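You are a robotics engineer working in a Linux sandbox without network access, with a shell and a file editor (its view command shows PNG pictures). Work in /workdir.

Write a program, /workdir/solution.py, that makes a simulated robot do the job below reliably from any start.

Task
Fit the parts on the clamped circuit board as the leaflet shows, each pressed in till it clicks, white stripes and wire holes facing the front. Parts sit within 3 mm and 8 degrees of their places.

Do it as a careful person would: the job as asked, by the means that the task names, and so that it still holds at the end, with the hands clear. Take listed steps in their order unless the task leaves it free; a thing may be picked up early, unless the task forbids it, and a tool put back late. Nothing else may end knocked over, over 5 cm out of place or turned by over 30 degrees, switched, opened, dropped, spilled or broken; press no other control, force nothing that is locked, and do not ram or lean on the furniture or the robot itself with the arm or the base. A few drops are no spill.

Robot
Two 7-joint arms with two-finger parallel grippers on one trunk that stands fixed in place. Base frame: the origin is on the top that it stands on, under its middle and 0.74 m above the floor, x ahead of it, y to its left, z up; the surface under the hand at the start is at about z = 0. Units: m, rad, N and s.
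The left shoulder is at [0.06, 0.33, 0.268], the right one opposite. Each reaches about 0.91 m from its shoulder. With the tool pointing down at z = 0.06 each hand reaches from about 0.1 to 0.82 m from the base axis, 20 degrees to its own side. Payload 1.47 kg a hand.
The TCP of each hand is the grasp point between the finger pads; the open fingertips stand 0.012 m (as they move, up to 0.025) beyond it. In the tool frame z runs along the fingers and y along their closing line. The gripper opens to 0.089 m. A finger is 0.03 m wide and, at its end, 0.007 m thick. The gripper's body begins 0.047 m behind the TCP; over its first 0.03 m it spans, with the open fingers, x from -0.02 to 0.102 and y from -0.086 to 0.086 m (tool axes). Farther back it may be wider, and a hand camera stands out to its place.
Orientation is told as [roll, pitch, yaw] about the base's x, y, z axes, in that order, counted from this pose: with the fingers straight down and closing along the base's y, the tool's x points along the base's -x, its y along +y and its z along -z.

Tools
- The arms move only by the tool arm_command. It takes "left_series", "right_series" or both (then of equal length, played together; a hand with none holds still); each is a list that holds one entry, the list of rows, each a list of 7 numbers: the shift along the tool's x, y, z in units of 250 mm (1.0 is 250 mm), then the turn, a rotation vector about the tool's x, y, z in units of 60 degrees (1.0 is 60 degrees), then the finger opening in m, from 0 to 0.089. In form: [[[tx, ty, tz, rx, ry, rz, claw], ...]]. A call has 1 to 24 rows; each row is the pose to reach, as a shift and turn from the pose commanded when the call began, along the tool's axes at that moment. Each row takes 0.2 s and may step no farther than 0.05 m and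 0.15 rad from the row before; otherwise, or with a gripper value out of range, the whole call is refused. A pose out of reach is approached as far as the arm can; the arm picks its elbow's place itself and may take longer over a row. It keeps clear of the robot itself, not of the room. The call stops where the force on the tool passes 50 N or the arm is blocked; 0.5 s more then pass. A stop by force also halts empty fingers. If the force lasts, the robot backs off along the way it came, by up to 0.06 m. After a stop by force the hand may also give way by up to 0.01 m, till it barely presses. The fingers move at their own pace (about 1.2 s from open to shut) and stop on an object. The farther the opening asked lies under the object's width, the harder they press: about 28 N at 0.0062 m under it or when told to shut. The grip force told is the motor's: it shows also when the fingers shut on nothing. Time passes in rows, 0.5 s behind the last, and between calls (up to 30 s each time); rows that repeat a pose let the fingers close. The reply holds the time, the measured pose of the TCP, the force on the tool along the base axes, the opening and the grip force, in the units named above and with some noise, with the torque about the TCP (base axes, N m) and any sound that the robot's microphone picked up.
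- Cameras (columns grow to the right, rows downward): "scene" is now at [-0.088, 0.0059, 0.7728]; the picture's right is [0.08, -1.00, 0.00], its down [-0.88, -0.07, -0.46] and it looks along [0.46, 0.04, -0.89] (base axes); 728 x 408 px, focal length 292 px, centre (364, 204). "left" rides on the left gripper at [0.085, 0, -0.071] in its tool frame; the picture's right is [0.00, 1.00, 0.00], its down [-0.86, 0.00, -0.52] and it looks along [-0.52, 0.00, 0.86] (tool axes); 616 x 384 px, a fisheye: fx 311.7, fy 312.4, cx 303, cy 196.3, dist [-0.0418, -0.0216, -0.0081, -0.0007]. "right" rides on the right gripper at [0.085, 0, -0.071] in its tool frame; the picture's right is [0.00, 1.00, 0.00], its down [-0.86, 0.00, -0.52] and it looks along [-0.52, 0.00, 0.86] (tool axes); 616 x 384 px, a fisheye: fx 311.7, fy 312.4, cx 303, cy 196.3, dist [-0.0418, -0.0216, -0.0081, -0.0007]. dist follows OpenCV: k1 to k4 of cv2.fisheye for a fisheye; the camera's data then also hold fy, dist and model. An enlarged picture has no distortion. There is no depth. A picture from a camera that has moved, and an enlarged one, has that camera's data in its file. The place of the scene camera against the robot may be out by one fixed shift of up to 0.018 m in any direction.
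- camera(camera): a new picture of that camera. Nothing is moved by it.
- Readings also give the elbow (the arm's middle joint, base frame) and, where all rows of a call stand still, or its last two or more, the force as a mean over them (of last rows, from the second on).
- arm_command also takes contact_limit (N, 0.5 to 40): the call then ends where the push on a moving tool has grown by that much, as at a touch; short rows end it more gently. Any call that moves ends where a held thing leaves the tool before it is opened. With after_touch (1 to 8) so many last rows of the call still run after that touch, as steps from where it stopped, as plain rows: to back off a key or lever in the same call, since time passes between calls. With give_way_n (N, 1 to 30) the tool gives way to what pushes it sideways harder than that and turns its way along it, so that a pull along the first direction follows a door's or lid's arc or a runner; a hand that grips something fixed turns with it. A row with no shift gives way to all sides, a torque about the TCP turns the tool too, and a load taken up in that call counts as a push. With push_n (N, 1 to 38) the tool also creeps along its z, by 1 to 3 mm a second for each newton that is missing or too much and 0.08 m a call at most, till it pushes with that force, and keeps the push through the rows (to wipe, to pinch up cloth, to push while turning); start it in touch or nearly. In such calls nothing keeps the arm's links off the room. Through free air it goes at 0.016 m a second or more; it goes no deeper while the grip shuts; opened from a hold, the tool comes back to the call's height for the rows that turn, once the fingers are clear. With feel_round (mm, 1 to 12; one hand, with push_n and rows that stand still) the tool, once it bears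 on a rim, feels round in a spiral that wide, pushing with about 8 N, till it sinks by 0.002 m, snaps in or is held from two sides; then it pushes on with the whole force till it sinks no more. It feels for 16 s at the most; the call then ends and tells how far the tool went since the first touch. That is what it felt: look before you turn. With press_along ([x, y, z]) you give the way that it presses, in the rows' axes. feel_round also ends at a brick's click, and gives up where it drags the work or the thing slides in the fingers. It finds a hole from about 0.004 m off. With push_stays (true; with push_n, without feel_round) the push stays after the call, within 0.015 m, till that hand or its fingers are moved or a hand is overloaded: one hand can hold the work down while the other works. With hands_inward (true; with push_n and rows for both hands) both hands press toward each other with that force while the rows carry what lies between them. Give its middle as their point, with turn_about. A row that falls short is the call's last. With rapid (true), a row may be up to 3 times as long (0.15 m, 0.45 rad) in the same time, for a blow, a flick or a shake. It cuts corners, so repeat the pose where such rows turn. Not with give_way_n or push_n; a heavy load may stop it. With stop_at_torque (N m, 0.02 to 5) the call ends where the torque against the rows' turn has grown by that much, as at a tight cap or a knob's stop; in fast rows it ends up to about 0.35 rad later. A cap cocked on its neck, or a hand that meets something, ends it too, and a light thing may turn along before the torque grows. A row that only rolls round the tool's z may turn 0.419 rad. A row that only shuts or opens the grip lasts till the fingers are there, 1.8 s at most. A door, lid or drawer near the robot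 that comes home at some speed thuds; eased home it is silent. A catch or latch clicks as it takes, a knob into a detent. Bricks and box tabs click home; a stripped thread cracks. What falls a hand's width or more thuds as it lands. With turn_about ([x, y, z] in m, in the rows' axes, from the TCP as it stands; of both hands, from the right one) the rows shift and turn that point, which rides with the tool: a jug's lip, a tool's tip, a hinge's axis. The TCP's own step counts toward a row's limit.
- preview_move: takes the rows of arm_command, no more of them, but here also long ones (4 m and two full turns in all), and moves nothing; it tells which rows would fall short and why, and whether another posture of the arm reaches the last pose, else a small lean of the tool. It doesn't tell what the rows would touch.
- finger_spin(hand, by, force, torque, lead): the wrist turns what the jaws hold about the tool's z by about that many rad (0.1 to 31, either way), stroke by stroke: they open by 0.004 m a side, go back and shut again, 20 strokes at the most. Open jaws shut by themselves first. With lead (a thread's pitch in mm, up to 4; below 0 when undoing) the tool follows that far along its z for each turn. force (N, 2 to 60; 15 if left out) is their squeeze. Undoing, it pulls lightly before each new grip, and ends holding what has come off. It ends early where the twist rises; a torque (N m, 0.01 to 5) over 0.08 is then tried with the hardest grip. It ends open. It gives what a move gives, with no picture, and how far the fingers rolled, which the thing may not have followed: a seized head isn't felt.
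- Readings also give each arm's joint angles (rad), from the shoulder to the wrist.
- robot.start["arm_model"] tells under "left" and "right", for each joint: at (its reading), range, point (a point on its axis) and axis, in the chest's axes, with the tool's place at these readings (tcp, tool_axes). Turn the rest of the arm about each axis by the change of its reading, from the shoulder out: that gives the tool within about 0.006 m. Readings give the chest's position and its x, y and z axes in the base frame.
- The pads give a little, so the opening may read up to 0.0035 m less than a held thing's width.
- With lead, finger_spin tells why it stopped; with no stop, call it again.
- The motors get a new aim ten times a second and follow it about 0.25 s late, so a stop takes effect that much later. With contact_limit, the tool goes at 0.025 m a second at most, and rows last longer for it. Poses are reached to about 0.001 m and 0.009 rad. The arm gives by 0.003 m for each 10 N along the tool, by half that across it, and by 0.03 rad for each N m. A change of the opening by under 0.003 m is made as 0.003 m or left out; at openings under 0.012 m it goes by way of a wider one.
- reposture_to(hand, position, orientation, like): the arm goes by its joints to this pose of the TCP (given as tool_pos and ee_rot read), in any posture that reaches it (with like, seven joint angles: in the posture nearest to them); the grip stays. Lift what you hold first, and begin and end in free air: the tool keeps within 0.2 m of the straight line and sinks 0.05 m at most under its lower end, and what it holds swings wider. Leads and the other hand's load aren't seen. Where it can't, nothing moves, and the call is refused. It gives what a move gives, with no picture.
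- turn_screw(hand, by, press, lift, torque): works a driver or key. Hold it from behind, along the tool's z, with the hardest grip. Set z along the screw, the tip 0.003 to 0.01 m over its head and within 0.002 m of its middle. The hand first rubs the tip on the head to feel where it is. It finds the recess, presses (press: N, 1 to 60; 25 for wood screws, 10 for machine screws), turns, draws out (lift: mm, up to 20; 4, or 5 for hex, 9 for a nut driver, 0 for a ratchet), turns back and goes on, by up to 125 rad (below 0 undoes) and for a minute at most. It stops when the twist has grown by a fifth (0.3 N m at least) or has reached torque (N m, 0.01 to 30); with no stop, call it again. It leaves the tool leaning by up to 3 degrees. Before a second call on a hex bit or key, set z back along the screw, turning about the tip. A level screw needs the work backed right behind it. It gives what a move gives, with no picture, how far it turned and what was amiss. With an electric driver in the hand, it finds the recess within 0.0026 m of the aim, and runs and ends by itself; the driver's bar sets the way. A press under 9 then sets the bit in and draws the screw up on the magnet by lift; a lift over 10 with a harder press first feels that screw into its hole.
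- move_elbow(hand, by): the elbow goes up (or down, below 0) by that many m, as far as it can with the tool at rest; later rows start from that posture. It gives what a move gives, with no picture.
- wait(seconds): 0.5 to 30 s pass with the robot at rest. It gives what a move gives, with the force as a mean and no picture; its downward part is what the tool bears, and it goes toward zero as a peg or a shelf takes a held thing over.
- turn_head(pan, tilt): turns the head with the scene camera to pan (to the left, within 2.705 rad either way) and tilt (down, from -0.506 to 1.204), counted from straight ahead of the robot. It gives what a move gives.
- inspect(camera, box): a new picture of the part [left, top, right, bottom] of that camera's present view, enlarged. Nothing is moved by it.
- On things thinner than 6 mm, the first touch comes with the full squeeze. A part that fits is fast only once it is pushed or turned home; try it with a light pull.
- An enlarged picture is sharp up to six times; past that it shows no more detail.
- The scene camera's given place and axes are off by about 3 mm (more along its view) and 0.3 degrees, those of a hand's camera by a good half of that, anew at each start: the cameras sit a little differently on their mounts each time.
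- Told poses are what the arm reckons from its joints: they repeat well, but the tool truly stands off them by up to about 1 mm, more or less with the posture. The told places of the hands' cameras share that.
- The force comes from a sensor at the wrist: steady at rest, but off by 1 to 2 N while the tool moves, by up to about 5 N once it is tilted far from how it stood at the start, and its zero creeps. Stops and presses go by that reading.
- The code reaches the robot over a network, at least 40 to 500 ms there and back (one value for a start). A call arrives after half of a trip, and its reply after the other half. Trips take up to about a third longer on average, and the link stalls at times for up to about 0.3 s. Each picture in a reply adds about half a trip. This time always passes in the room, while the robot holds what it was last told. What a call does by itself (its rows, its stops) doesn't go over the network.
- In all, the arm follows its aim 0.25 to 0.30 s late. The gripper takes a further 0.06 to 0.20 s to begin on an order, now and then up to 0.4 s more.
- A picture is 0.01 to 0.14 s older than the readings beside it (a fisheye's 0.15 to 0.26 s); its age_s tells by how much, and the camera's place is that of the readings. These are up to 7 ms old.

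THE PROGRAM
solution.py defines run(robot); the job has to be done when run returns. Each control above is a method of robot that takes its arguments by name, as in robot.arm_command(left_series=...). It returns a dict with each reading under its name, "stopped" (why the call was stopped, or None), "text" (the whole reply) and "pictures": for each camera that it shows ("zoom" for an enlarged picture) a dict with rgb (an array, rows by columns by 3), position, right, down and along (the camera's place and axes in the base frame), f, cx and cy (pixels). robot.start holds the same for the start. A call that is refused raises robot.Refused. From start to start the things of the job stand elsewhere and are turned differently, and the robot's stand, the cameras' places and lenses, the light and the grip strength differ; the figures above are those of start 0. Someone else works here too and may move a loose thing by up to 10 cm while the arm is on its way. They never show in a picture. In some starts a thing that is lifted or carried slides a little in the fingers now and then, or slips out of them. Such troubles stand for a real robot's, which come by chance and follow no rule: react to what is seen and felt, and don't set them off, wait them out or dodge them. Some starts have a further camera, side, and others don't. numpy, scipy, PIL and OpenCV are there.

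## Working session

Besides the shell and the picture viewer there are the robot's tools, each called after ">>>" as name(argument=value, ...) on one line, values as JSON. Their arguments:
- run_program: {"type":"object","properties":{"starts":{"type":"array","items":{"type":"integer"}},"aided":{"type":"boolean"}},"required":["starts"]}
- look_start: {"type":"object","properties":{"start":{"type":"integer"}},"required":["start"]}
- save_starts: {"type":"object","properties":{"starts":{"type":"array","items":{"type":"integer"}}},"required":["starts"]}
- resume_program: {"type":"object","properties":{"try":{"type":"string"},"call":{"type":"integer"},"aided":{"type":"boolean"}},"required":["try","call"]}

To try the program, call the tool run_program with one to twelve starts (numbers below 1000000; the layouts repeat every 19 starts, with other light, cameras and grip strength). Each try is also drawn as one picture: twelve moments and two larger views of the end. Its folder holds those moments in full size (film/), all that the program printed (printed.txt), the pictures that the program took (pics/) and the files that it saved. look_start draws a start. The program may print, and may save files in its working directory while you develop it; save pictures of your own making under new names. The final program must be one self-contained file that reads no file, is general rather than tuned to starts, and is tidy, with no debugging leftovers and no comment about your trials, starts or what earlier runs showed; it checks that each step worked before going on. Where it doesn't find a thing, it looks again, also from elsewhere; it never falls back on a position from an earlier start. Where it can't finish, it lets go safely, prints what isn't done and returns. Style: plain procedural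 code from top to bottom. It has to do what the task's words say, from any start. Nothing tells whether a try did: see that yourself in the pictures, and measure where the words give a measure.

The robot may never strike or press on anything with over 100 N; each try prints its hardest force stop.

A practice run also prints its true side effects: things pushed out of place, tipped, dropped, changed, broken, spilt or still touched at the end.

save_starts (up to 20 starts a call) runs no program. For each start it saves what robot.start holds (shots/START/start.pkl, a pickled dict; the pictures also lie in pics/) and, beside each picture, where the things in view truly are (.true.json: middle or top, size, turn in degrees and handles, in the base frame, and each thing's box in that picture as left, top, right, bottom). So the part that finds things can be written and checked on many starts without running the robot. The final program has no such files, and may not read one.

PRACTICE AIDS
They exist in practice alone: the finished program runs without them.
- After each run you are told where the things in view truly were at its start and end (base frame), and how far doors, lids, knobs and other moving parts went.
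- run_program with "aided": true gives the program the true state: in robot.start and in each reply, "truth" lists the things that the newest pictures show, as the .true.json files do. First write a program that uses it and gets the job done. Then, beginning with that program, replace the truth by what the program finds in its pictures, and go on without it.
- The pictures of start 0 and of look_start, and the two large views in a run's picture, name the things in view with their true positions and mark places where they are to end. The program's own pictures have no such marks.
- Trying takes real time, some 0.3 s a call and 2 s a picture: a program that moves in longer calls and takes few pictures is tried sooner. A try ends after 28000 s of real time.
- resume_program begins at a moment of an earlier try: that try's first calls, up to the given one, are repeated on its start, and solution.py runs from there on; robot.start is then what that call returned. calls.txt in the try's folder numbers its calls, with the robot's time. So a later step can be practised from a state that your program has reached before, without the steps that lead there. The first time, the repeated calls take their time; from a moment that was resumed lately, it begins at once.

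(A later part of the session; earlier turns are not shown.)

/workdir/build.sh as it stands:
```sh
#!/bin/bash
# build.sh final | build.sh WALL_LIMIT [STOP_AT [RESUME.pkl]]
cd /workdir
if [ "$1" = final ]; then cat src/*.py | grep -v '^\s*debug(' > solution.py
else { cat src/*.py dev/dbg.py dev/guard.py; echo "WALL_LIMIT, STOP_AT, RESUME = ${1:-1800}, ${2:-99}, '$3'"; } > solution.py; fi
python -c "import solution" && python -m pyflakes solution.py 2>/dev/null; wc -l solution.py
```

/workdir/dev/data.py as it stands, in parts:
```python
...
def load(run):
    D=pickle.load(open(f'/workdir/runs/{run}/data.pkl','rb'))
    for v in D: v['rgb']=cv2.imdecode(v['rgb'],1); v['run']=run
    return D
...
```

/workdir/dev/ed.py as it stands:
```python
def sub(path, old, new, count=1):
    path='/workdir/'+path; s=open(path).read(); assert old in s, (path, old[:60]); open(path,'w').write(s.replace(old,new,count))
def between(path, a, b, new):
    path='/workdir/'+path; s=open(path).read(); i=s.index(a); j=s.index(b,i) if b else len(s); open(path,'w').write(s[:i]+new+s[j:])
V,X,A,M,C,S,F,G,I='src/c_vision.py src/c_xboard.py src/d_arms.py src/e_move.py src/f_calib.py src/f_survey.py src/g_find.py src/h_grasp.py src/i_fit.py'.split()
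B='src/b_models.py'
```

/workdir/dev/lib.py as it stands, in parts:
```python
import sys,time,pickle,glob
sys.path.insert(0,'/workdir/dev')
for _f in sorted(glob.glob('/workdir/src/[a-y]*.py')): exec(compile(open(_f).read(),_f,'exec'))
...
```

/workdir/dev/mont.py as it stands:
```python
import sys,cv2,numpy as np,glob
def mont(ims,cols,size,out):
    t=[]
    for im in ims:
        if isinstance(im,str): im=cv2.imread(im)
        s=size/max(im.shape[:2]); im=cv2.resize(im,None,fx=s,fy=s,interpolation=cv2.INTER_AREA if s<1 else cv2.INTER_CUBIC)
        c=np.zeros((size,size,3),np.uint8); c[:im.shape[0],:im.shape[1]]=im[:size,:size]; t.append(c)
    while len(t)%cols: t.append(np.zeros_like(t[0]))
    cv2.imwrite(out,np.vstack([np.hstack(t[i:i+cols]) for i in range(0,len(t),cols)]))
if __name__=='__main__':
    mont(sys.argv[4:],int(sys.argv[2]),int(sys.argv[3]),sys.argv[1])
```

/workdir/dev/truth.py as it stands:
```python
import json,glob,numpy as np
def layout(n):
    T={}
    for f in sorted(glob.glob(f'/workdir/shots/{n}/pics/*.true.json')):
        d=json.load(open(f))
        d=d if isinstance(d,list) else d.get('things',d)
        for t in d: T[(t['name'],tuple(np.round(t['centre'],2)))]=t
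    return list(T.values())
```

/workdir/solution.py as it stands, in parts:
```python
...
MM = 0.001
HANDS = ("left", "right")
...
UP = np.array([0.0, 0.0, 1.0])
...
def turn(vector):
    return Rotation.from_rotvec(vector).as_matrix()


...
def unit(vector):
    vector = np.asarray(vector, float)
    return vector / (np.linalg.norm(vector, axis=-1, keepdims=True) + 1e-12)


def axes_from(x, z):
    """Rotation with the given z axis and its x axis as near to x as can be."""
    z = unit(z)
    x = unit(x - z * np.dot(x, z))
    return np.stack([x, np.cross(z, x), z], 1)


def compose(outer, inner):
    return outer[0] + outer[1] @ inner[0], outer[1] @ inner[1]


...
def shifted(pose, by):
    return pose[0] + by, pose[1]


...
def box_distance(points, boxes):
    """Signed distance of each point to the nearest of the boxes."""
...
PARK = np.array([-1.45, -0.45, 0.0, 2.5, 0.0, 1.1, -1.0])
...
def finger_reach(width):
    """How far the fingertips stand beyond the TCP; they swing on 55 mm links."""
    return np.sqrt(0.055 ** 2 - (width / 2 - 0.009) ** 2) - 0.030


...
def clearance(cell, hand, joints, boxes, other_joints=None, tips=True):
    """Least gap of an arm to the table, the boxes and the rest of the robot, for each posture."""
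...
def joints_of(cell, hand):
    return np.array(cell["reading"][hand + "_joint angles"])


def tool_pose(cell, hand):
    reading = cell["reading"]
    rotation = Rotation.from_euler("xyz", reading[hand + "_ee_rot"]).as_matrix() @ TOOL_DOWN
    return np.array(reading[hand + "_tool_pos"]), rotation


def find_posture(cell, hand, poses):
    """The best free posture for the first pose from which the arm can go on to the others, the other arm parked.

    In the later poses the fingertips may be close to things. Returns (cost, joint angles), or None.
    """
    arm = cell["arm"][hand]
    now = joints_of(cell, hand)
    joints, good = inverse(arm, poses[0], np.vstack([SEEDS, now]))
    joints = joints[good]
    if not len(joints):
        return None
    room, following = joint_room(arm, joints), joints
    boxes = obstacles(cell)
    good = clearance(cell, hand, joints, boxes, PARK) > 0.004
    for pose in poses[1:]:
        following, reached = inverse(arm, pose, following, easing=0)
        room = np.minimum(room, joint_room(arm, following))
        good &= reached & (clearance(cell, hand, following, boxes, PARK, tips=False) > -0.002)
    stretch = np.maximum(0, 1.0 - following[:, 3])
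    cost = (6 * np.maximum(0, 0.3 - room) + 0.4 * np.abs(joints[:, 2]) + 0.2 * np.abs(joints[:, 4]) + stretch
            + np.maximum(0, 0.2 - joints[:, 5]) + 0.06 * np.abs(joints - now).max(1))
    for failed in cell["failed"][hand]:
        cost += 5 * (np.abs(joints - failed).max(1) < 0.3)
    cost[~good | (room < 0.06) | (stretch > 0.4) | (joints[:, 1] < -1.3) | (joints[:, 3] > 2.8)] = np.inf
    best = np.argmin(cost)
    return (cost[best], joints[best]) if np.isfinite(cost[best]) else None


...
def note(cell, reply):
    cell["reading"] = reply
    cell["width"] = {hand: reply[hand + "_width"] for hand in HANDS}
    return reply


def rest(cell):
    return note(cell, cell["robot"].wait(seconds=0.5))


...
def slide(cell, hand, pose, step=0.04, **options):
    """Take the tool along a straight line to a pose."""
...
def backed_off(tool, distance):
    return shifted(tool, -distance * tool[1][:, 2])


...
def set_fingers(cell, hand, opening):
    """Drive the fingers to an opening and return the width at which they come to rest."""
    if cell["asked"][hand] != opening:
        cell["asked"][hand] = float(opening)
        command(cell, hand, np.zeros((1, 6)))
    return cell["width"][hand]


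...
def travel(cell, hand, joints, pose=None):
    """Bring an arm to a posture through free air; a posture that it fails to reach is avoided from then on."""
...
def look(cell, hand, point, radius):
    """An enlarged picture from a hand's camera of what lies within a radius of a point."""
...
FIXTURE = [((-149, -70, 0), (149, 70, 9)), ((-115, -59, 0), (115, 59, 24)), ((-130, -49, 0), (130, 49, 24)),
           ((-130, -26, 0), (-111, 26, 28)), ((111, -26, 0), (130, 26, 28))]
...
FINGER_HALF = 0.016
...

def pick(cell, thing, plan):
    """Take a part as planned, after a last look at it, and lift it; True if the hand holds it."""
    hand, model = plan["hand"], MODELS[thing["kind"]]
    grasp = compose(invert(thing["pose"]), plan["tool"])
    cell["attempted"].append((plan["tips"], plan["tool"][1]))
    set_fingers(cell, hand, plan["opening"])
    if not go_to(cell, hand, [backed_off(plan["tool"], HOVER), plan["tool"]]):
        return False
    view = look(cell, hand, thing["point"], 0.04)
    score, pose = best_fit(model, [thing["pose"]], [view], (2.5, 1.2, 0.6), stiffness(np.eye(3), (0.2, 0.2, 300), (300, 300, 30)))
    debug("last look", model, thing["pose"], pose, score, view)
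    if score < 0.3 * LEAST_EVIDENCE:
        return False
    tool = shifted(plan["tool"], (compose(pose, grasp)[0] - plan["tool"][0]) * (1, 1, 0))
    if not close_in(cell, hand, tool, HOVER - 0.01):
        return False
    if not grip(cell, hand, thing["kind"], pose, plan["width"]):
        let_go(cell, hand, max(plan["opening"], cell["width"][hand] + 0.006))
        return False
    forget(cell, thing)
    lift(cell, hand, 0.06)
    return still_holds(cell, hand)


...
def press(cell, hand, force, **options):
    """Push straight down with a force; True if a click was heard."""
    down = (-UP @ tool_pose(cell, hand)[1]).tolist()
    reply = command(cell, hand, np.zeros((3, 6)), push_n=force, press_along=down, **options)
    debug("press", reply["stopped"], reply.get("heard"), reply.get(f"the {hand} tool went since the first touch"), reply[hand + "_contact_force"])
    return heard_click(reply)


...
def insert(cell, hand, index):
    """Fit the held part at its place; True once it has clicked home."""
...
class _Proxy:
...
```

```bash
cd /workdir; sed -n 31,54p runs/017_start26/trace.txt | cut -c1-200; ./lg 017_start26 | tail -8; ls runs/017_start26/pics/*png | tail -3; python dev/mont.py pics/m.png 2 500 runs/017_start26/d003_lastlook.jpg $(ls runs/017_start26/pics/*png | tail -1)
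```

```text
31 w34 t48.9 reposture_to | r p[411.7, -461.8, 247.0] F[-0.2, 0.0, -0.2] w88.9 g0.1 
32 w36 t51.7 reposture_to | r p[101.8, -660.9, 218.4] F[0.0, -0.1, 0.2] w88.9 g0.1 
33 w37 t55.0 reposture_to | l p[430.1, 269.6, 115.0] F[0.0, 0.0, 0.1] w88.9 g0.0 
34 w38 t56.2 wait seconds=0.5 | l p[430.1, 269.5, 114.9] F[-0.2, 0.0, 0.1] w88.9 g0.0 | r p[101.7, -660.9, 218.5] F[-0.1, 0.0, 0.2] w88.9 g0.1 
35 w39 tNone inspect camera=left 
36 w40 t57.7 arm_command l3x[0.7, -90.6, 0.5, 0.1, -0.2, 0.1, 89.0] | l p[508.5, 222.5, 114.6] F[0.0, -0.2, 0.1] w88.9 g0.0 
37 w40 t58.9 wait seconds=0.5 | l p[508.0, 222.8, 114.7] F[0.0, -0.1, -0.2] w88.9 g0.1 | r p[101.7, -660.9, 218.5] F[0.0, 0.0, 0.2] w88.9 g0.1 
38 w41 tNone inspect camera=left 
39 w45 t63.1 arm_command l1x[0.0, 0.0, 0.0, 0.0, 0.0, 0.0, 35.9] | l p[508.1, 222.8, 114.6] F[0.0, -0.1, -0.2] w35.6 g0.1 
40 w46 t64.5 reposture_to | l p[459.9, 230.8, 94.9] F[0.1, 0.0, 0.1] w35.6 g0.2 
41 w46 t65.7 wait seconds=0.5 | l p[460.1, 230.8, 94.8] F[0.1, -0.1, 0.1] w35.6 g0.0 | r p[101.7, -660.9, 218.5] F[-0.1, -0.2, 0.3] w88.9 g0.0 
42 w47 tNone inspect camera=left 
43 w47 t66.9 arm_command l1x[0.2, 0.2, 10.0, 0.0, 0.1, 0.1, 35.9] | l p[459.3, 230.8, 85.1] F[0.1, -0.1, -0.2] w35.6 g0.0 
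44 w49 t69.3 arm_command l8x[-0.3, -0.5, 35.3, 0.0, 0.1, 0.1, 35.9] contact_limit=5 | l p[460.0, 230.6, 49.5] F[0.0, 0.0, 0.1] w35.6 g0.0 
45 w49 t70.7 arm_command l1x[0.0, 0.0, 0.0, 0.0, 0.0, 0.0, 0.0] | l p[460.1, 230.7, 49.7] F[1.0, -0.5, 0.0] w21.2 g27.8 
46 w50 t71.8 wait seconds=0.5 | l p[460.2, 230.7, 49.7] F[-0.6, 3.2, 3.8] w21.6 g28.3 | r p[101.7, -660.9, 218.4] F[-0.2, 0.0, 0.4] w88.9 g0.1 
47 w51 t72.7 arm_command l1x[0.1, 0.1, -1.5, 0.1, -0.0, -0.3, 0.0] | l p[459.9, 230.8, 50.3] F[-0.1, 0.9, -1.7] w21.6 g28.0 
48 w52 t73.9 wait seconds=0.5 | l p[460.1, 230.9, 50.9] F[0.2, -0.4, -0.8] w21.2 g27.9 | r p[101.7, -660.9, 218.5] F[-0.1, -0.1, 0.4] w88.9 g0.2 
49 w53 t74.8 arm_command l1x[0.2, -0.1, -1.8, 0.2, -0.0, -0.3, 0.0] | l p[460.1, 230.7, 53.1] F[0.2, 0.2, 0.1] w0.0 g22.6 STOP stopped in row 1 (left hand): the held thing left the tool; the commanded
50 w54 t75.9 wait seconds=0.5 | l p[460.0, 230.8, 53.0] F[-0.1, 0.1, 0.0] w0.0 g22.1 | r p[101.7, -660.9, 218.5] F[-0.1, -0.1, 0.3] w88.9 g0.0 
51 w54 t76.8 arm_command l1x[0.0, -0.2, -1.2, -0.2, -0.4, 0.3, 0.0] | l p[460.3, 230.9, 54.1] F[0.1, -0.2, 0.1] w0.0 g22.7 
52 w55 t78.0 wait seconds=0.5 | l p[460.3, 230.9, 54.0] F[0.0, -0.2, 0.1] w0.0 g21.9 | r p[101.7, -660.9, 218.5] F[-0.1, -0.1, 0.2] w88.9 g0.0 
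53 w55 t78.9 arm_command l1x[0.3, 0.0, -1.7, 0.0, 0.0, 0.3, 0.0] | l p[460.2, 230.8, 55.9] F[0.2, 0.0, 0.0] w0.0 g23.4 
54 w56 t80.0 wait seconds=0.5 | l p[460.2, 230.8, 55.8] F[0.0, 0.2, 0.1] w0.0 g22.7 | r p[101.7, -660.9, 218.5] F[-0.1, -0.2, 0.2] w88.9 g0.0 
30 board [ 0.38 -0.05 0.024] 28
30 map d001 
30 cell {'left': ([-0.6, 0.4, 2. ]), 'right': ([-2. , -0.7, 2.5])} [-4.106 6.417 -0. ] [([ 0.631, -0.02 , 0.128])]
38 examine d002 bulk capacitor [0.46 0.23 0.024] -> bulk capacitor 61 [0.46 0.23 0.026] tilt 0
42 last look d003 left 92.0 [ 0.1 0.3 -0. ] [ 0. 0. -0.3]
44 close in None [0.2 0. 0.3]
45 grip left bulk capacitor 0.021 0.021 27.8
runs/017_start26/pics/052_zoom.png
runs/017_start26/pics/076_zoom.png
runs/017_start26/pics/109_zoom.png
```

View /workdir/pics/m.png

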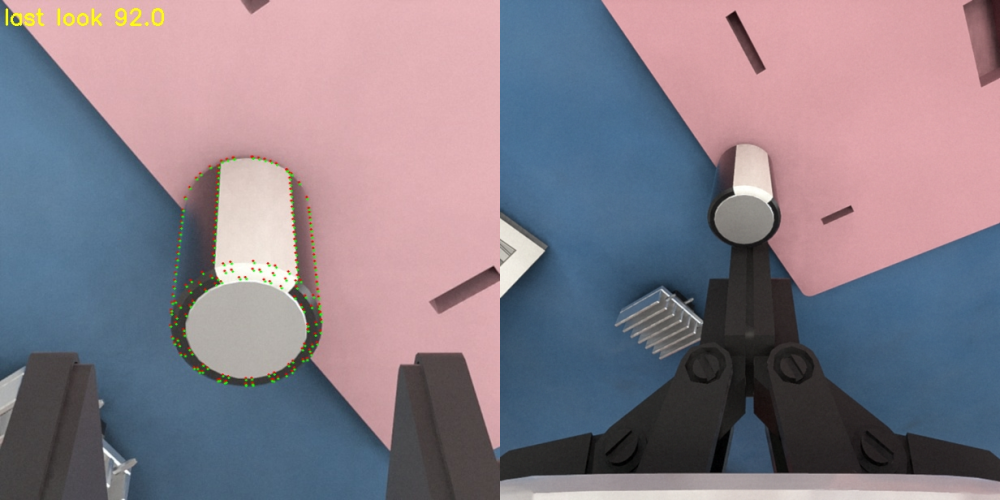

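```bash
cd /workdir; cat > dev/exp.py <<'E'

def run(robot):
    robot = _Proxy(robot, 300)
    import pickle
    cell = pickle.load(open('/workdir/runs/016_start26/cell10.pkl', 'rb')); cell['robot'] = robot; note(cell, robot.start)
    hand = 'left'; cell['asked'] = dict(cell['width'])
    t0 = tool_pose(cell, hand); pose = (np.array([0.46, 0.2305, 0.012]), np.eye(3))
    def show(tag):
        rest(cell); r = cell["reading"]; print(tag, ((tool_pose(cell, hand)[0] - t0[0]) / MM).round(1), r[hand + "_contact_force"], r[hand + "_moment"], r[hand + '_width'], r.get("heard") or '')
    set_fingers(cell, hand, 0)
    for i in range(4): show('gripped')
    for z in (1.5, 3, 4.5, 6, 8, 10, 12):
        slide(cell, hand, shifted(t0, z * MM * UP)); show(f'up {z}')
    look(cell, hand, pose[0], 0.08)
    top = shifted(t0, 12 * MM * UP); foot = pose[0] + 12 * MM * UP
    for amp in (0.04, 0.08):
        for ax in ((1, 0, 0), (0, 1, 0), (-1, 0, 0), (0, -1, 0)):
            slide(cell, hand, compose((foot, turn(amp * np.array(ax))), shifted(top, -foot))); show(f'rock {amp} {ax}')
    slide(cell, hand, top); show('top'); look(cell, hand, pose[0], 0.08)
E
./build.sh 600; cat dev/exp.py >> solution.py
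```

```text
1905 solution.py
```

>>> resume_program(try="017_start26", call=44, aided=true)

```text
start 26: the program ran to its end; ended at 112 s after 41 calls; force stops 0; side effects: none; picture: runs/018_start26/film.png
truly, at the start (base frame, m): mains terminal middle [0.515, 0.052, 0.007], turned 114.0 degrees; film capacitor middle [0.239, -0.099, 0.006], turned 158.0 degrees; ring choke middle [0.154, 0.255, 0.009], turned -69.0 degrees; dimming module middle [0.164, -0.227, 0.008], turned 146.0 degrees; bulk capacitor middle [0.225, 0.302, 0.011], turned 45.0 degrees; bulk capacitor middle [0.461, 0.231, 0.027], turned -44.0 degrees; power transformer middle [0.627, -0.297, 0.017], turned 38.0 degrees; transistor cooler middle [0.532, 0.253, 0.008], turned 90.0 degrees; output capacitor middle [0.212, -0.189, 0.008], turned -75.0 degrees; output capacitor middle [0.306, -0.221, 0.008], turned 57.0 degrees; output terminal middle [0.49, -0.402, 0.007], turned 84.0 degrees; right kitting block middle [0.359, -0.326, 0.006], turned -89.0 degrees; left kitting block middle [0.37, 0.23, 0.006], turned -90.0 degrees; leaflet middle [0.656, -0.018, 0.133], turned -87.0 degrees
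truly, at the end (base frame, m): mains terminal middle [0.515, 0.052, 0.007], turned 114.0 degrees; film capacitor middle [0.239, -0.099, 0.006], turned 158.0 degrees; ring choke middle [0.154, 0.255, 0.009], turned -69.0 degrees; dimming module middle [0.164, -0.227, 0.008], turned 146.0 degrees; bulk capacitor middle [0.225, 0.302, 0.011], turned 45.0 degrees; bulk capacitor middle [0.446, 0.208, 0.027], turned -52.0 degrees; power transformer middle [0.627, -0.297, 0.017], turned 38.0 degrees; transistor cooler middle [0.532, 0.253, 0.008], turned 90.0 degrees; output capacitor middle [0.212, -0.189, 0.008], turned -75.0 degrees; output capacitor middle [0.306, -0.221, 0.008], turned 57.0 degrees; output terminal middle [0.49, -0.402, 0.007], turned 84.0 degrees; left kitting block middle [0.355, 0.217, 0.006], turned -96.0 degrees; leaflet middle [0.656, -0.018, 0.133], turned -87.0 degrees; emptied bin middle [0.705, 0.47, 0.038], turned -93.0 degrees
gripped [0.2 0.1 0.2] [-0.6, 3.2, 3.8] [0.29, 0.21, -0.4] 0.0216 
gripped [-0.1  0.1  0.2] [1.0, -0.5, -0.1] [-0.13, -0.16, 0.36] 0.0212 
gripped [-0.2  0.3  0.1] [-0.4, 1.7, 1.3] [0.13, 0.27, -0.35] 0.0216 
gripped [-0.3 -0.1 -0.1] [0.1, 0.3, 0.2] [-0.05, 0.01, 0.01] 0.0 
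up 1.5 [-0.1  0.   0. ] [0.0, 0.1, 0.1] [0.0, 0.0, 0.01] 0.0 
up 3 [-0.3  0.3  3.1] [0.1, 0.0, 0.1] [-0.01, 0.01, 0.01] 0.0 
up 4.5 [-0.6 -0.1  4.3] [0.1, 0.1, 0.2] [-0.01, 0.01, 0.0] 0.0 
up 6 [0.7 0.3 5.9] [-0.1, 0.3, -0.1] [-0.04, 0.0, 0.0] 0.0 
up 8 [-0.7 -0.7  8.2] [0.0, 0.0, -0.2] [0.0, 0.0, 0.0] 0.0 
up 10 [ 0.7  0.2 10.1] [0.1, 0.1, -0.1] [-0.01, 0.02, 0.01] 0.0 
up 12 [-0.4  0.1 12.1] [-0.1, 0.1, 0.1] [-0.02, -0.01, 0.01] 0.0 
rock 0.04 (1, 0, 0) [ 0.3 -2.3 11.8] [0.0, 0.0, 0.0] [0.0, 0.01, 0.0] 0.0 
rock 0.04 (0, 1, 0) [ 1.2 -0.1 11.6] [0.0, 0.0, 0.0] [0.01, 0.0, 0.01] 0.0 
rock 0.04 (-1, 0, 0) [ 0.7  1.6 12.3] [0.2, 0.0, 0.2] [0.0, 0.04, 0.0] 0.0 
rock 0.04 (0, -1, 0) [-1.7 -0.3 12.2] [0.1, -0.1, -0.1] [0.02, 0.02, 0.01] 0.0 
rock 0.08 (1, 0, 0) [ 0.4 -3.  11.3] [-0.1, -0.2, 0.0] [0.02, 0.0, 0.01] 0.0 
rock 0.08 (0, 1, 0) [ 2.6  0.3 11.9] [0.0, -0.2, -0.2] [0.03, 0.0, 0.0] 0.0 
rock 0.08 (-1, 0, 0) [ 0.4  2.9 12.2] [-0.1, -0.2, 0.0] [0.02, -0.01, 0.01] 0.0 
rock 0.08 (0, -1, 0) [-3.6 -0.2 11.6] [-0.2, 0.1, 0.1] [-0.01, -0.03, 0.01] 0.0 
top [-0.1  0.  12.6] [-0.1, 0.1, -0.3] [-0.01, -0.01, 0.0] 0.0
```

```bash
cd /workdir; cat > dev/exp.py <<'E'

def run(robot):
    robot = _Proxy(robot, 300)
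    import pickle
    cell = pickle.load(open('/workdir/runs/016_start26/cell10.pkl', 'rb')); cell['robot'] = robot; note(cell, robot.start)
    hand = 'left'; cell['asked'] = dict(cell['width'])
    t0 = tool_pose(cell, hand); pose = (np.array([0.46, 0.2305, 0.012]), np.eye(3))
    def show(tag, wait=True):
        if wait: rest(cell)
        r = cell["reading"]; print(tag, ((tool_pose(cell, hand)[0] - t0[0]) / MM).round(1), r[hand + "_contact_force"], r[hand + "_moment"], r[hand + '_width'], r[hand + '_grasp_force'], r.get("heard") or '')
    for up, ask in ((12, 0.0), (12, 0.0205), (6, 0.0205), (0, 0.0215), (0, 0.0205)):
        slide(cell, hand, shifted(t0, up * MM * UP))
        set_fingers(cell, hand, ask); show(f'{up} {ask}', False)
        for i in range(2): show('   gripped')
        set_fingers(cell, hand, 0.036)
E
./build.sh 600; cat dev/exp.py >> solution.py
```

```text
1905 solution.py
```

>>> resume_program(try="017_start26", call=44, aided=true)

```text
start 26: the program ran to its end; ended at 99 s after 25 calls; force stops 0; side effects: none; picture: runs/019_start26/film.png
truly, at the start (base frame, m): mains terminal middle [0.515, 0.052, 0.007], turned 114.0 degrees; film capacitor middle [0.239, -0.099, 0.006], turned 158.0 degrees; ring choke middle [0.154, 0.255, 0.009], turned -69.0 degrees; dimming module middle [0.164, -0.227, 0.008], turned 146.0 degrees; bulk capacitor middle [0.225, 0.302, 0.011], turned 45.0 degrees; bulk capacitor middle [0.461, 0.231, 0.027], turned -44.0 degrees; power transformer middle [0.627, -0.297, 0.017], turned 38.0 degrees; transistor cooler middle [0.532, 0.253, 0.008], turned 90.0 degrees; output capacitor middle [0.212, -0.189, 0.008], turned -75.0 degrees; output capacitor middle [0.306,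 -0.221, 0.008], turned 57.0 degrees; output terminal middle [0.49, -0.402, 0.007], turned 84.0 degrees; right kitting block middle [0.359, -0.326, 0.006], turned -89.0 degrees; left kitting block middle [0.37, 0.23, 0.006], turned -90.0 degrees; leaflet middle [0.656, -0.018, 0.133], turned -87.0 degrees
truly, at the end (base frame, m): mains terminal middle [0.515, 0.052, 0.007], turned 114.0 degrees; film capacitor middle [0.239, -0.099, 0.006], turned 158.0 degrees; ring choke middle [0.154, 0.255, 0.009], turned -69.0 degrees; dimming module middle [0.164, -0.227, 0.008], turned 146.0 degrees; bulk capacitor middle [0.225, 0.302, 0.011], turned 45.0 degrees; bulk capacitor middle [0.447, 0.209, 0.027], turned -51.0 degrees; power transformer middle [0.627, -0.297, 0.017], turned 38.0 degrees; transistor cooler middle [0.532, 0.253, 0.008], turned 90.0 degrees; output capacitor middle [0.212, -0.189, 0.008], turned -75.0 degrees; output capacitor middle [0.306, -0.221, 0.008], turned 57.0 degrees; output terminal middle [0.49, -0.402, 0.007], turned 84.0 degrees; left kitting block middle [0.356, 0.218, 0.006], turned -96.0 degrees; leaflet middle [0.656, -0.018, 0.133], turned -87.0 degrees; emptied bin middle [0.705, 0.47, 0.038], turned -93.0 degrees
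12 0.0 [-0.1 -0.6 12.1] [0.7, 0.9, 0.9] [0.11, 0.14, -0.42] 0.0216 28.1 
   gripped [-0.1 -0.5 12.2] [0.7, -0.7, 0.2] [-0.09, 0.07, 0.32] 0.0216 27.6 
   gripped [ 1.  -0.2 13. ] [1.0, 0.8, 0.7] [-0.04, -0.02, 0.01] 0.0 15.6 
12 0.0205 [ 0.1  0.2 11.4] [0.0, 0.0, 0.0] [0.0, 0.0, 0.01] 0.0202 0.1 
   gripped [ 0.1  0.2 11.4] [-0.1, 0.1, 0.0] [0.0, -0.01, 0.01] 0.0202 0.0 
   gripped [ 0.1  0.2 11.4] [-0.1, 0.1, 0.1] [-0.01, 0.0, 0.01] 0.0202 0.0 
6 0.0205 [0.  0.1 6.5] [-0.1, 0.1, -0.1] [-0.01, -0.02, 0.0] 0.0202 0.1 
   gripped [0.  0.1 6.5] [-0.2, 0.0, -0.2] [0.01, -0.02, 0.0] 0.0202 0.1 
   gripped [0.  0.1 6.5] [-0.1, 0.0, 0.1] [0.01, -0.01, 0.01] 0.0202 0.0 
0 0.0215 [ 0.2 -0.1  0. ] [0.0, 0.1, 0.1] [-0.02, 0.01, 0.01] 0.022 0.1 
   gripped [ 0.2 -0.2  0. ] [0.0, 0.1, -0.2] [-0.01, 0.01, 0.01] 0.022 0.1 
   gripped [ 0.2 -0.2  0. ] [0.0, 0.0, 0.1] [0.0, 0.01, 0.01] 0.022 0.0 
0 0.0205 [-0.7 -0.3  0.1] [0.0, 0.1, 0.0] [-0.01, 0.01, 0.01] 0.0202 0.1 
   gripped [-0.7 -0.3  0.1] [-0.2, 0.1, 0.2] [-0.02, -0.02, 0.0] 0.0202 0.0 
   gripped [-0.7 -0.3  0.1] [-0.1, 0.1, 0.2] [-0.01, -0.01, 0.0] 0.0202 0.0
```

```bash
cd /workdir; sed -i 's/for up, ask in .*/for up, ask in ((0, 0.0215), (0, 0.0208), (0, 0.02), (0, 0.018)):/' dev/exp.py; ./build.sh 600; cat dev/exp.py >> solution.py
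```

```text
1905 solution.py
```

>>> resume_program(try="017_start26", call=44, aided=true)

```text
start 26: the program ran to its end; ended at 93 s after 20 calls; force stops 0; side effects: none; picture: runs/020_start26/film.png
truly, at the start (base frame, m): mains terminal middle [0.515, 0.052, 0.007], turned 114.0 degrees; film capacitor middle [0.239, -0.099, 0.006], turned 158.0 degrees; ring choke middle [0.154, 0.255, 0.009], turned -69.0 degrees; dimming module middle [0.164, -0.227, 0.008], turned 146.0 degrees; bulk capacitor middle [0.225, 0.302, 0.011], turned 45.0 degrees; bulk capacitor middle [0.461, 0.231, 0.027], turned -44.0 degrees; power transformer middle [0.627, -0.297, 0.017], turned 38.0 degrees; transistor cooler middle [0.532, 0.253, 0.008], turned 90.0 degrees; output capacitor middle [0.212, -0.189, 0.008], turned -75.0 degrees; output capacitor middle [0.306, -0.221, 0.008], turned 57.0 degrees; output terminal middle [0.49, -0.402, 0.007], turned 84.0 degrees; right kitting block middle [0.359, -0.326, 0.006], turned -89.0 degrees; left kitting block middle [0.37, 0.23, 0.006], turned -90.0 degrees; leaflet middle [0.656, -0.018, 0.133], turned -87.0 degrees
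truly, at the end (base frame, m): mains terminal middle [0.515, 0.052, 0.007], turned 114.0 degrees; film capacitor middle [0.239, -0.099, 0.006], turned 158.0 degrees; ring choke middle [0.154, 0.255, 0.009], turned -69.0 degrees; dimming module middle [0.164, -0.227, 0.008], turned 146.0 degrees; bulk capacitor middle [0.225, 0.302, 0.011], turned 45.0 degrees; bulk capacitor middle [0.449, 0.213, 0.027], turned -50.0 degrees; power transformer middle [0.627, -0.297, 0.017], turned 38.0 degrees; transistor cooler middle [0.532, 0.253, 0.008], turned 90.0 degrees; output capacitor middle [0.212, -0.189, 0.008], turned -75.0 degrees; output capacitor middle [0.306, -0.221, 0.008], turned 57.0 degrees; output terminal middle [0.49, -0.402, 0.007], turned 84.0 degrees; left kitting block middle [0.358, 0.219, 0.006], turned -94.0 degrees; leaflet middle [0.656, -0.018, 0.133], turned -87.0 degrees; emptied bin middle [0.705, 0.47, 0.038], turned -93.0 degrees
0 0.0215 [0.1 0.1 0.5] [0.5, 2.4, 2.1] [0.27, 0.1, -0.02] 0.0216 0.7 
   gripped [0.  0.  0.3] [0.0, 0.0, 0.4] [0.02, 0.02, 0.0] 0.0216 0.8 
   gripped [0.  0.1 0.3] [0.5, 0.0, 0.4] [0.0, 0.04, 0.01] 0.0216 0.7 
0 0.0208 [0.5 0.5 1. ] [1.3, 1.2, 2.1] [-0.09, -0.45, 0.08] 0.0216 2.3 
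   gripped [-0.7  0.3  0.2] [0.3, -0.2, 0.8] [-0.06, 0.07, 0.04] 0.0216 2.5 
   gripped [-0.9  0.3  0.2] [1.6, 0.9, 0.2] [-0.05, -0.31, 0.07] 0.0216 1.5 
0 0.02 [ 0.7  0.1 -0.1] [1.6, 0.4, 0.1] [-0.02, -0.1, 0.0] 0.0202 12.2 
   gripped [ 0.5  0.1 -0.2] [0.0, 0.0, -0.1] [0.01, 0.01, 0.0] 0.0205 0.1 
   gripped [ 0.5  0.1 -0.2] [-0.2, -0.1, 0.0] [0.01, -0.03, 0.0] 0.0205 0.1 
0 0.018 [-0.1 -0.1 -0.1] [0.1, 0.0, 0.3] [0.0, 0.01, 0.01] 0.0184 0.2 
   gripped [0. 0. 0.] [0.0, 0.1, 0.1] [-0.01, 0.0, 0.01] 0.0184 0.1 
   gripped [0. 0. 0.] [0.1, 0.0, 0.0] [-0.01, 0.02, 0.01] 0.0184 0.2
```

```bash
cd /workdir; cat > dev/exp.py <<'E'

def run(robot):
    robot = _Proxy(robot, 300)
    import pickle
    cell = pickle.load(open('/workdir/runs/016_start26/cell10.pkl', 'rb')); cell['robot'] = robot; note(cell, robot.start)
    hand = 'left'; cell['asked'] = dict(cell['width'])
    t0 = tool_pose(cell, hand); pose = (np.array([0.46, 0.2305, 0.012]), np.eye(3))
    def show(tag, wait=True):
        if wait: rest(cell)
        r = cell["reading"]; print(tag, ((tool_pose(cell, hand)[0] - t0[0]) / MM).round(1), r[hand + "_contact_force"], r[hand + "_moment"], r[hand + '_width'], r[hand + '_grasp_force'], r.get("heard") or '')
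    set_fingers(cell, hand, 0); show('grip', False)
    slide(cell, hand, shifted(t0, 12 * MM * UP), step=0.012); show('up', False)
    show('wait')
    look(cell, hand, pose[0], 0.08); show('look', False)
    top = shifted(t0, 12 * MM * UP); foot = pose[0] + 12 * MM * UP
    for amp in (0.05, 0.1):
        for ax in ((0, -1, 0), (1, 0, 0), (0, 1, 0), (-1, 0, 0)):
            slide(cell, hand, compose((foot, turn(amp * np.array(ax))), shifted(top, -foot))); show(f'rock {amp} {ax}', False)
    slide(cell, hand, top); show('top'); look(cell, hand, pose[0], 0.08)
E
./build.sh 600; cat dev/exp.py >> solution.py
```

```text
1905 solution.py
```

>>> resume_program(try="017_start26", call=44, aided=true)

```text
start 26: the program ran to its end; ended at 85 s after 17 calls; force stops 0; side effects: none; picture: runs/021_start26/film.png
truly, at the start (base frame, m): mains terminal middle [0.515, 0.052, 0.007], turned 114.0 degrees; film capacitor middle [0.239, -0.099, 0.006], turned 158.0 degrees; ring choke middle [0.154, 0.255, 0.009], turned -69.0 degrees; dimming module middle [0.164, -0.227, 0.008], turned 146.0 degrees; bulk capacitor middle [0.225, 0.302, 0.011], turned 45.0 degrees; bulk capacitor middle [0.461, 0.231, 0.027], turned -44.0 degrees; power transformer middle [0.627, -0.297, 0.017], turned 38.0 degrees; transistor cooler middle [0.532, 0.253, 0.008], turned 90.0 degrees; output capacitor middle [0.212, -0.189, 0.008], turned -75.0 degrees; output capacitor middle [0.306, -0.221, 0.008], turned 57.0 degrees; output terminal middle [0.49, -0.402, 0.007], turned 84.0 degrees; right kitting block middle [0.359, -0.326, 0.006], turned -89.0 degrees; left kitting block middle [0.37, 0.23, 0.006], turned -90.0 degrees; leaflet middle [0.656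, -0.018, 0.133], turned -87.0 degrees
truly, at the end (base frame, m): mains terminal middle [0.515, 0.052, 0.007], turned 114.0 degrees; film capacitor middle [0.239, -0.099, 0.006], turned 158.0 degrees; ring choke middle [0.154, 0.255, 0.009], turned -69.0 degrees; dimming module middle [0.164, -0.227, 0.008], turned 146.0 degrees; bulk capacitor middle [0.225, 0.302, 0.011], turned 45.0 degrees; bulk capacitor middle [0.446, 0.206, 0.027], turned -52.0 degrees; power transformer middle [0.627, -0.297, 0.017], turned 38.0 degrees; transistor cooler middle [0.532, 0.253, 0.008], turned 90.0 degrees; output capacitor middle [0.212, -0.189, 0.008], turned -75.0 degrees; output capacitor middle [0.306, -0.221, 0.008], turned 57.0 degrees; output terminal middle [0.49, -0.402, 0.007], turned 84.0 degrees; left kitting block middle [0.355, 0.216, 0.006], turned -96.0 degrees; leaflet middle [0.656, -0.018, 0.133], turned -87.0 degrees; emptied bin middle [0.705, 0.47, 0.038], turned -93.0 degrees
grip [0.1 0.1 0.2] [1.0, -0.5, 0.0] [-0.14, -0.01, 0.35] 0.0212 27.8 
up [-1.1  0.3 11. ] [0.2, -0.7, -2.5] [-0.09, -0.17, 0.2] 0.0212 28.0 
wait [-0.2  0.1 11.2] [0.7, -0.5, -2.2] [-0.07, -0.16, 0.15] 0.0212 27.7 
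look [-0.5  0.2 11.2] [0.2, 0.3, -2.0] [0.0, -0.06, -0.08] 0.0212 28.5 
rock 0.05 (0, -1, 0) [-1.3 -0.5 13. ] [3.9, 2.3, -2.9] [0.05, -0.65, 0.06] 0.0166 20.8 
rock 0.05 (1, 0, 0) [-1.8 -0.6 12.1] [-0.1, 0.2, 0.0] [-0.03, 0.0, 0.01] 0.0 22.9 
rock 0.05 (0, 1, 0) [ 1.5 -0.6 12.2] [0.1, -0.1, 0.1] [0.01, 0.02, 0.01] 0.0 22.3 
rock 0.05 (-1, 0, 0) [ 0.   2.2 11.7] [0.0, -0.2, -0.1] [0.03, 0.0, 0.0] 0.0 22.5 
rock 0.1 (0, -1, 0) [-3.3  0.6 11.7] [0.0, 0.2, -0.1] [-0.04, -0.01, 0.0] 0.0 22.6 
rock 0.1 (1, 0, 0) [-0.7 -4.4 12.2] [-0.2, 0.0, 0.1] [0.0, -0.03, 0.0] 0.0 22.6 
rock 0.1 (0, 1, 0) [ 4.4  0.3 11.3] [-0.1, -0.2, -0.2] [0.03, -0.01, 0.0] 0.0 22.7 
rock 0.1 (-1, 0, 0) [-0.3  3.2 12.1] [-0.3, 0.3, -0.1] [-0.03, -0.03, 0.0] 0.0 22.4 
top [ 0.4  0.4 12.4] [0.1, 0.2, 0.0] [-0.03, 0.01, 0.0] 0.0 22.7
```

```bash
cd /workdir/dev; cat > /tmp/e1.py <<'E'
import sys; sys.path.insert(0,'/workdir/dev')
from ed import *
sub(A,'''def find_posture(cell, hand, poses):
    """The best free posture for the first pose from which the arm can go on to the others, the other arm parked.
''','''def find_posture(cell, hand, poses, other_joints=PARK):
    """The best free posture for the first pose from which the arm can go on to the others.
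''')
sub(A,'clearance(cell, hand, joints, boxes, PARK) > 0.004','clearance(cell, hand, joints, boxes, other_joints) > 0.004')
sub(A,'following, boxes, PARK, tips=False)','following, boxes, other_joints, tips=False)')
sub(G,'''def pick(cell, thing, plan):''','''def block_holding(cell, thing):
    """The kitting block that a part's pins stick in, or None."""
    for block in cell["low"][len(FIXTURE):]:
        if thing["pose"][1][2, 2] > 0.9 and box_distance(thing["pose"][0], [block]) < 0.004:
            return block
    return None


def hold_down(cell, hand, block, part_at, pulling):
    """Press shut fingertips on a block, near a part that the other arm, in a posture, is to pull out of it."""
    set_fingers(cell, hand, 0)
    inward, plans = unit((block[0] - part_at) * (1, 1, 0)), []
    for distance, aside, lean, roll in itertools.product((0.06, 0.09), (0, -0.7, 0.7, -1.4, 1.4), (0.4, 0.7), (0, np.pi)):
        rotation = axes_from(UP, -UP * np.cos(lean) - turn(UP * aside) @ inward * np.sin(lean)) @ turn(UP * roll)
        tips = (part_at + distance * inward) * (1, 1, 0) + UP * (2 * block[2][2] + FINGER_HALF * np.sin(lean))
        tool = backed_off((tips, rotation), finger_reach(0))
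        found = find_posture(cell, hand, [shifted(tool, 0.04 * UP), tool], pulling)
        if found and box_distance(tips, [thing["box"] for thing in cell["loose"]]) > 0.025:
            plans.append((found[0] + 10 * distance, found[1], tool))
    for _, joints, tool in sorted(plans, key=lambda plan: plan[0])[:3]:
        if travel(cell, hand, joints, shifted(tool, 0.04 * UP)):
            slide(cell, hand, shifted(tool, 0.005 * UP))
            return bool(slide(cell, hand, shifted(tool, -0.008 * UP), step=0.002, contact_limit=10)["stopped"])
    return False


def pick(cell, thing, plan):''')
E
python /tmp/e1.py; cd ..; cat > dev/exp.py <<'E'

def run(robot):
    robot = _Proxy(robot, 300)
    import pickle
    cell = pickle.load(open('/workdir/runs/016_start26/cell10.pkl', 'rb')); cell['robot'] = robot; note(cell, robot.start)
    hand = 'left'; cell['asked'] = dict(cell['width']); cell["failed"] = {hand: [] for hand in HANDS}
    t0 = tool_pose(cell, hand); pose = (np.array([0.46, 0.2305, 0.012]), np.eye(3))
    def show(tag, wait=True):
        if wait: rest(cell)
        r = cell["reading"]; print(tag, ((tool_pose(cell, hand)[0] - t0[0]) / MM).round(1), r[hand + "_contact_force"], r[hand + "_moment"], r[hand + '_width'], r[hand + '_grasp_force'], r['right_contact_force'], r.get("heard") or '')
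    block = block_holding(cell, {"pose": pose})
    print(hold_down(cell, 'right', block, pose[0], joints_of(cell, hand)), tool_pose(cell, 'right')[0]); show('held')
    set_fingers(cell, hand, 0); show('grip', False)
    for z in (3, 6, 12):
        slide(cell, hand, shifted(t0, z * MM * UP), step=0.012); show('up', False)
    show('wait')
    look(cell, hand, pose[0], 0.12); show('look', False)
E
./build.sh 600; cat dev/exp.py >> solution.py
```

```text
1931 solution.py
```

>>> resume_program(try="017_start26", call=44, aided=true)

```text
start 26: the program ran to its end; ended at 92 s after 14 calls; force stops 0; side effects: none; picture: runs/022_start26/film.png
truly, at the start (base frame, m): mains terminal middle [0.515, 0.052, 0.007], turned 114.0 degrees; film capacitor middle [0.239, -0.099, 0.006], turned 158.0 degrees; ring choke middle [0.154, 0.255, 0.009], turned -69.0 degrees; dimming module middle [0.164, -0.227, 0.008], turned 146.0 degrees; bulk capacitor middle [0.225, 0.302, 0.011], turned 45.0 degrees; bulk capacitor middle [0.461, 0.231, 0.027], turned -44.0 degrees; power transformer middle [0.627, -0.297, 0.017], turned 38.0 degrees; transistor cooler middle [0.532, 0.253, 0.008], turned 90.0 degrees; output capacitor middle [0.212, -0.189, 0.008], turned -75.0 degrees; output capacitor middle [0.306, -0.221, 0.008], turned 57.0 degrees; output terminal middle [0.49, -0.402, 0.007], turned 84.0 degrees; right kitting block middle [0.359, -0.326, 0.006], turned -89.0 degrees; left kitting block middle [0.37, 0.23, 0.006], turned -90.0 degrees; leaflet middle [0.656, -0.018, 0.133], turned -87.0 degrees
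truly, at the end (base frame, m): mains terminal middle [0.515, 0.052, 0.007], turned 114.0 degrees; film capacitor middle [0.239, -0.099, 0.006], turned 158.0 degrees; ring choke middle [0.154, 0.255, 0.009], turned -69.0 degrees; dimming module middle [0.164, -0.227, 0.008], turned 146.0 degrees; bulk capacitor middle [0.225, 0.302, 0.011], turned 45.0 degrees; bulk capacitor middle [0.448, 0.209, 0.027], turned -52.0 degrees; power transformer middle [0.627, -0.297, 0.017], turned 38.0 degrees; transistor cooler middle [0.532, 0.253, 0.008], turned 90.0 degrees; output capacitor middle [0.212, -0.189, 0.008], turned -75.0 degrees; output capacitor middle [0.306, -0.221, 0.008], turned 57.0 degrees; left kitting block middle [0.358, 0.217, 0.006], turned -96.0 degrees; leaflet middle [0.656, -0.018, 0.133], turned -87.0 degrees; emptied bin middle [0.705, 0.47, 0.038], turned -93.0 degrees
True [0.358 0.22  0.04 ]
held [-0.1  0.3  0. ] [-0.2, 0.0, 0.0] [0.01, -0.03, 0.01] 0.0356 0.0 [-0.4, -0.1, 1.0] 
grip [0.2 0.4 0.3] [1.3, -0.3, 0.8] [-0.08, -0.07, 0.35] 0.0216 28.3 [-0.2, -0.1, 0.7] 
up [-0.9  0.4  1.8] [-0.2, -1.0, -2.0] [-0.11, -0.09, 0.34] 0.0216 27.6 [0.1, -0.2, 1.0] 
up [ 0.1 -0.5  6. ] [-0.8, 2.0, -2.1] [0.18, 0.13, -0.36] 0.0216 27.7 [1.0, -1.7, 2.6] 
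up [ 0.1 -0.1 12.9] [0.1, 0.5, -0.6] [0.01, -0.07, 0.01] 0.0 22.3 [-0.5, 0.2, 0.6] 
wait [ 0.1 -0.1 12.9] [0.0, 0.1, 0.0] [-0.01, 0.0, 0.01] 0.0 22.5 [-0.5, 0.1, 0.6] 
look [ 0.1 -0.1 12.9] [0.0, 0.0, -0.2] [-0.01, 0.01, 0.01] 0.0 22.7 [-0.5, 0.1, 0.6]
```

```bash
cd /workdir/dev; cat > /tmp/e1.py <<'E'
import sys; sys.path.insert(0,'/workdir/dev')
from ed import *
sub(G,'''            slide(cell, hand, shifted(tool, 0.005 * UP))
            return bool(slide(cell, hand, shifted(tool, -0.008 * UP), step=0.002, contact_limit=10)["stopped"])
''','''            slide(cell, hand, shifted(tool, 0.003 * UP))
            press(cell, hand, 22, push_stays=True)
            return cell["reading"][hand + "_contact_force"][2] > 10
''')
E
python /tmp/e1.py; cd ..; sed -i 's/for z in (3, 6, 12)/for z in (12,)/' dev/exp.py; ./build.sh 600; cat dev/exp.py >> solution.py
```

```text
1932 solution.py
```

>>> resume_program(try="017_start26", call=44, aided=true)

```text
start 26: the program ran to its end; ended at 89 s after 12 calls; force stops 0; side effects: db rack0 is still touched; db bulk1 is still touched; picture: runs/023_start26/film.png
truly, at the start (base frame, m): mains terminal middle [0.515, 0.052, 0.007], turned 114.0 degrees; film capacitor middle [0.239, -0.099, 0.006], turned 158.0 degrees; ring choke middle [0.154, 0.255, 0.009], turned -69.0 degrees; dimming module middle [0.164, -0.227, 0.008], turned 146.0 degrees; bulk capacitor middle [0.225, 0.302, 0.011], turned 45.0 degrees; bulk capacitor middle [0.461, 0.231, 0.027], turned -44.0 degrees; power transformer middle [0.627, -0.297, 0.017], turned 38.0 degrees; transistor cooler middle [0.532, 0.253, 0.008], turned 90.0 degrees; output capacitor middle [0.212, -0.189, 0.008], turned -75.0 degrees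; output capacitor middle [0.306, -0.221, 0.008], turned 57.0 degrees; output terminal middle [0.49, -0.402, 0.007], turned 84.0 degrees; right kitting block middle [0.359, -0.326, 0.006], turned -89.0 degrees; left kitting block middle [0.37, 0.23, 0.006], turned -90.0 degrees; leaflet middle [0.656, -0.018, 0.133], turned -87.0 degrees
truly, at the end (base frame, m): mains terminal middle [0.515, 0.052, 0.007], turned 114.0 degrees; film capacitor middle [0.239, -0.099, 0.006], turned 158.0 degrees; ring choke middle [0.154, 0.255, 0.009], turned -69.0 degrees; dimming module middle [0.164, -0.227, 0.008], turned 146.0 degrees; bulk capacitor middle [0.225, 0.302, 0.011], turned 45.0 degrees; bulk capacitor middle [0.46, 0.231, 0.028], turned -48.0 degrees; power transformer middle [0.627, -0.297, 0.017], turned 38.0 degrees; transistor cooler middle [0.532, 0.253, 0.008], turned 90.0 degrees; output capacitor middle [0.212, -0.189, 0.008], turned -75.0 degrees; output capacitor middle [0.306, -0.221, 0.008], turned 57.0 degrees; left kitting block middle [0.37, 0.231, 0.006], turned -90.0 degrees; leaflet middle [0.656, -0.018, 0.133], turned -87.0 degrees; emptied bin middle [0.705, 0.47, 0.038], turned -93.0 degrees
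True [0.359 0.22  0.04 ]
held [-0.1  0.4  0.2] [-0.1, 0.0, 0.0] [0.01, -0.02, 0.0] 0.0356 0.1 [-4.3, -9.5, 22.6] 
grip [0.8 2.2 0.4] [-2.1, 4.7, 5.7] [0.27, 0.41, -0.14] 0.0216 28.1 [-3.3, -7.5, 20.9] 
up [-1.6  0.8  6.4] [8.8, 2.9, -14.1] [-0.03, -0.67, 0.35] 0.0216 27.3 [-6.3, -10.9, 25.4] 
wait [-2.  -0.5  7.6] [3.8, 2.2, -10.7] [-0.05, -0.3, 0.33] 0.0216 27.4 [-3.8, -7.0, 20.3] 
look [-1.6 -0.1  9.4] [-0.3, 4.5, 0.1] [0.17, 0.27, -0.12] 0.0216 27.5 [-3.8, -7.1, 21.3]
```

```bash
cd /workdir; python - <<'E'
import sys; sys.path.insert(0,'dev')
from truth import layout
for n in range(19):
    L=layout(n)
    print(n,[(t['name'][:14],[round(x,3) for x in t['centre']],round(t['yaw'])) for t in L if 'block' not in t['name'] and t['centre'][2]<0.036 and t['centre'][2]>{'mains terminal':.0075,'film capacitor':.0065,'ring choke':.0135,'dimming module':.0085,'bulk capacitor':.0115,'power transformer':.0175,'transistor cooler':.0085,'output capacitor':.0085,'output terminal':.0095}.get(t['name'],1)])
E
sed -i 's/for z in (12,)/for z in (25,)/' dev/exp.py; ./build.sh 600; cat dev/exp.py >> solution.py
```

```text
0 [('transistor coo', [0.433, 0.161, 0.012], 123)]
1 [('film capacitor', [0.339, 0.004, 0.014], -171)]
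2 []
3 []
4 []
5 [('power transfor', [0.317, -0.061, 0.019], 136)]
6 [('ring choke', [0.391, 0.4, 0.015], -65), ('dimming module', [0.28, -0.145, 0.016], 73), ('bulk capacitor', [0.406, 0.119, 0.017], 3)]
7 [('bulk capacitor', [0.461, 0.23, 0.027], -44)]
8 [('mains terminal', [0.461, -0.039, 0.009], -76), ('bulk capacitor', [0.37, 0.326, 0.014], 59)]
9 [('bulk capacitor', [0.464, -0.015, 0.016], -19)]
10 []
11 [('film capacitor', [0.279, -0.37, 0.02], -43), ('ring choke', [0.39, 0.0, 0.015], -4), ('transistor coo', [0.346, 0.013, 0.011], -73), ('output capacit', [0.399, -0.291, 0.016], 174)]
12 [('dimming module', [0.331, 0.006, 0.016], -109)]
13 []
14 [('dimming module', [0.413, -0.348, 0.012], -179)]
15 [('transistor coo', [0.424, 0.362, 0.011], 141)]
16 [('power transfor', [0.436, -0.195, 0.019], 33)]
17 [('bulk capacitor', [0.49, 0.381, 0.014], 1), ('transistor coo', [0.449, 0.265, 0.01], 162)]
18 []
1932 solution.py
```

>>> resume_program(try="017_start26", call=44, aided=true)

```text
start 26: the program ran to its end; ended at 89 s after 12 calls; force stops 0; side effects: db rack0 is still touched; picture: runs/024_start26/film.png
truly, at the start (base frame, m): mains terminal middle [0.515, 0.052, 0.007], turned 114.0 degrees; film capacitor middle [0.239, -0.099, 0.006], turned 158.0 degrees; ring choke middle [0.154, 0.255, 0.009], turned -69.0 degrees; dimming module middle [0.164, -0.227, 0.008], turned 146.0 degrees; bulk capacitor middle [0.225, 0.302, 0.011], turned 45.0 degrees; bulk capacitor middle [0.461, 0.231, 0.027], turned -44.0 degrees; power transformer middle [0.627, -0.297, 0.017], turned 38.0 degrees; transistor cooler middle [0.532, 0.253, 0.008], turned 90.0 degrees; output capacitor middle [0.212, -0.189, 0.008], turned -75.0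 degrees; output capacitor middle [0.306, -0.221, 0.008], turned 57.0 degrees; output terminal middle [0.49, -0.402, 0.007], turned 84.0 degrees; right kitting block middle [0.359, -0.326, 0.006], turned -89.0 degrees; left kitting block middle [0.37, 0.23, 0.006], turned -90.0 degrees; leaflet middle [0.656, -0.018, 0.133], turned -87.0 degrees
truly, at the end (base frame, m): mains terminal middle [0.515, 0.052, 0.007], turned 114.0 degrees; film capacitor middle [0.239, -0.099, 0.006], turned 158.0 degrees; ring choke middle [0.154, 0.255, 0.009], turned -69.0 degrees; dimming module middle [0.164, -0.227, 0.008], turned 146.0 degrees; bulk capacitor middle [0.225, 0.302, 0.011], turned 45.0 degrees; bulk capacitor middle [0.461, 0.23, 0.031], turned -48.0 degrees; power transformer middle [0.627, -0.297, 0.017], turned 38.0 degrees; transistor cooler middle [0.532, 0.253, 0.008], turned 90.0 degrees; output capacitor middle [0.212, -0.189, 0.008], turned -75.0 degrees; output capacitor middle [0.306, -0.221, 0.008], turned 57.0 degrees; left kitting block middle [0.371, 0.23, 0.008], turned -90.0 degrees; leaflet middle [0.656, -0.018, 0.133], turned -87.0 degrees; emptied bin middle [0.705, 0.47, 0.038], turned -93.0 degrees
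True [0.358 0.22  0.04 ]
held [-0.1  0.3  0.2] [-0.2, 0.0, 0.2] [0.0, -0.02, 0.01] 0.0356 0.1 [-4.1, -9.4, 22.7] 
grip [1.  2.2 0.6] [1.9, 2.0, 0.1] [0.06, 0.14, 0.0] 0.0216 27.7 [-4.1, -9.1, 22.7] 
up [-2.7  0.5 17.4] [5.7, 3.2, -13.6] [-0.05, -0.47, 0.23] 0.0216 27.8 [-4.5, -7.4, 24.2] 
wait [-2.5 -0.9 19.8] [3.3, 2.7, -11.2] [-0.02, -0.21, 0.04] 0.0216 28.3 [-4.3, -7.6, 20.5] 
look [-1.5 -1.3 20.7] [3.1, 2.4, -10.9] [-0.02, -0.07, 0.03] 0.0216 28.0 [-3.6, -7.2, 20.7]
```

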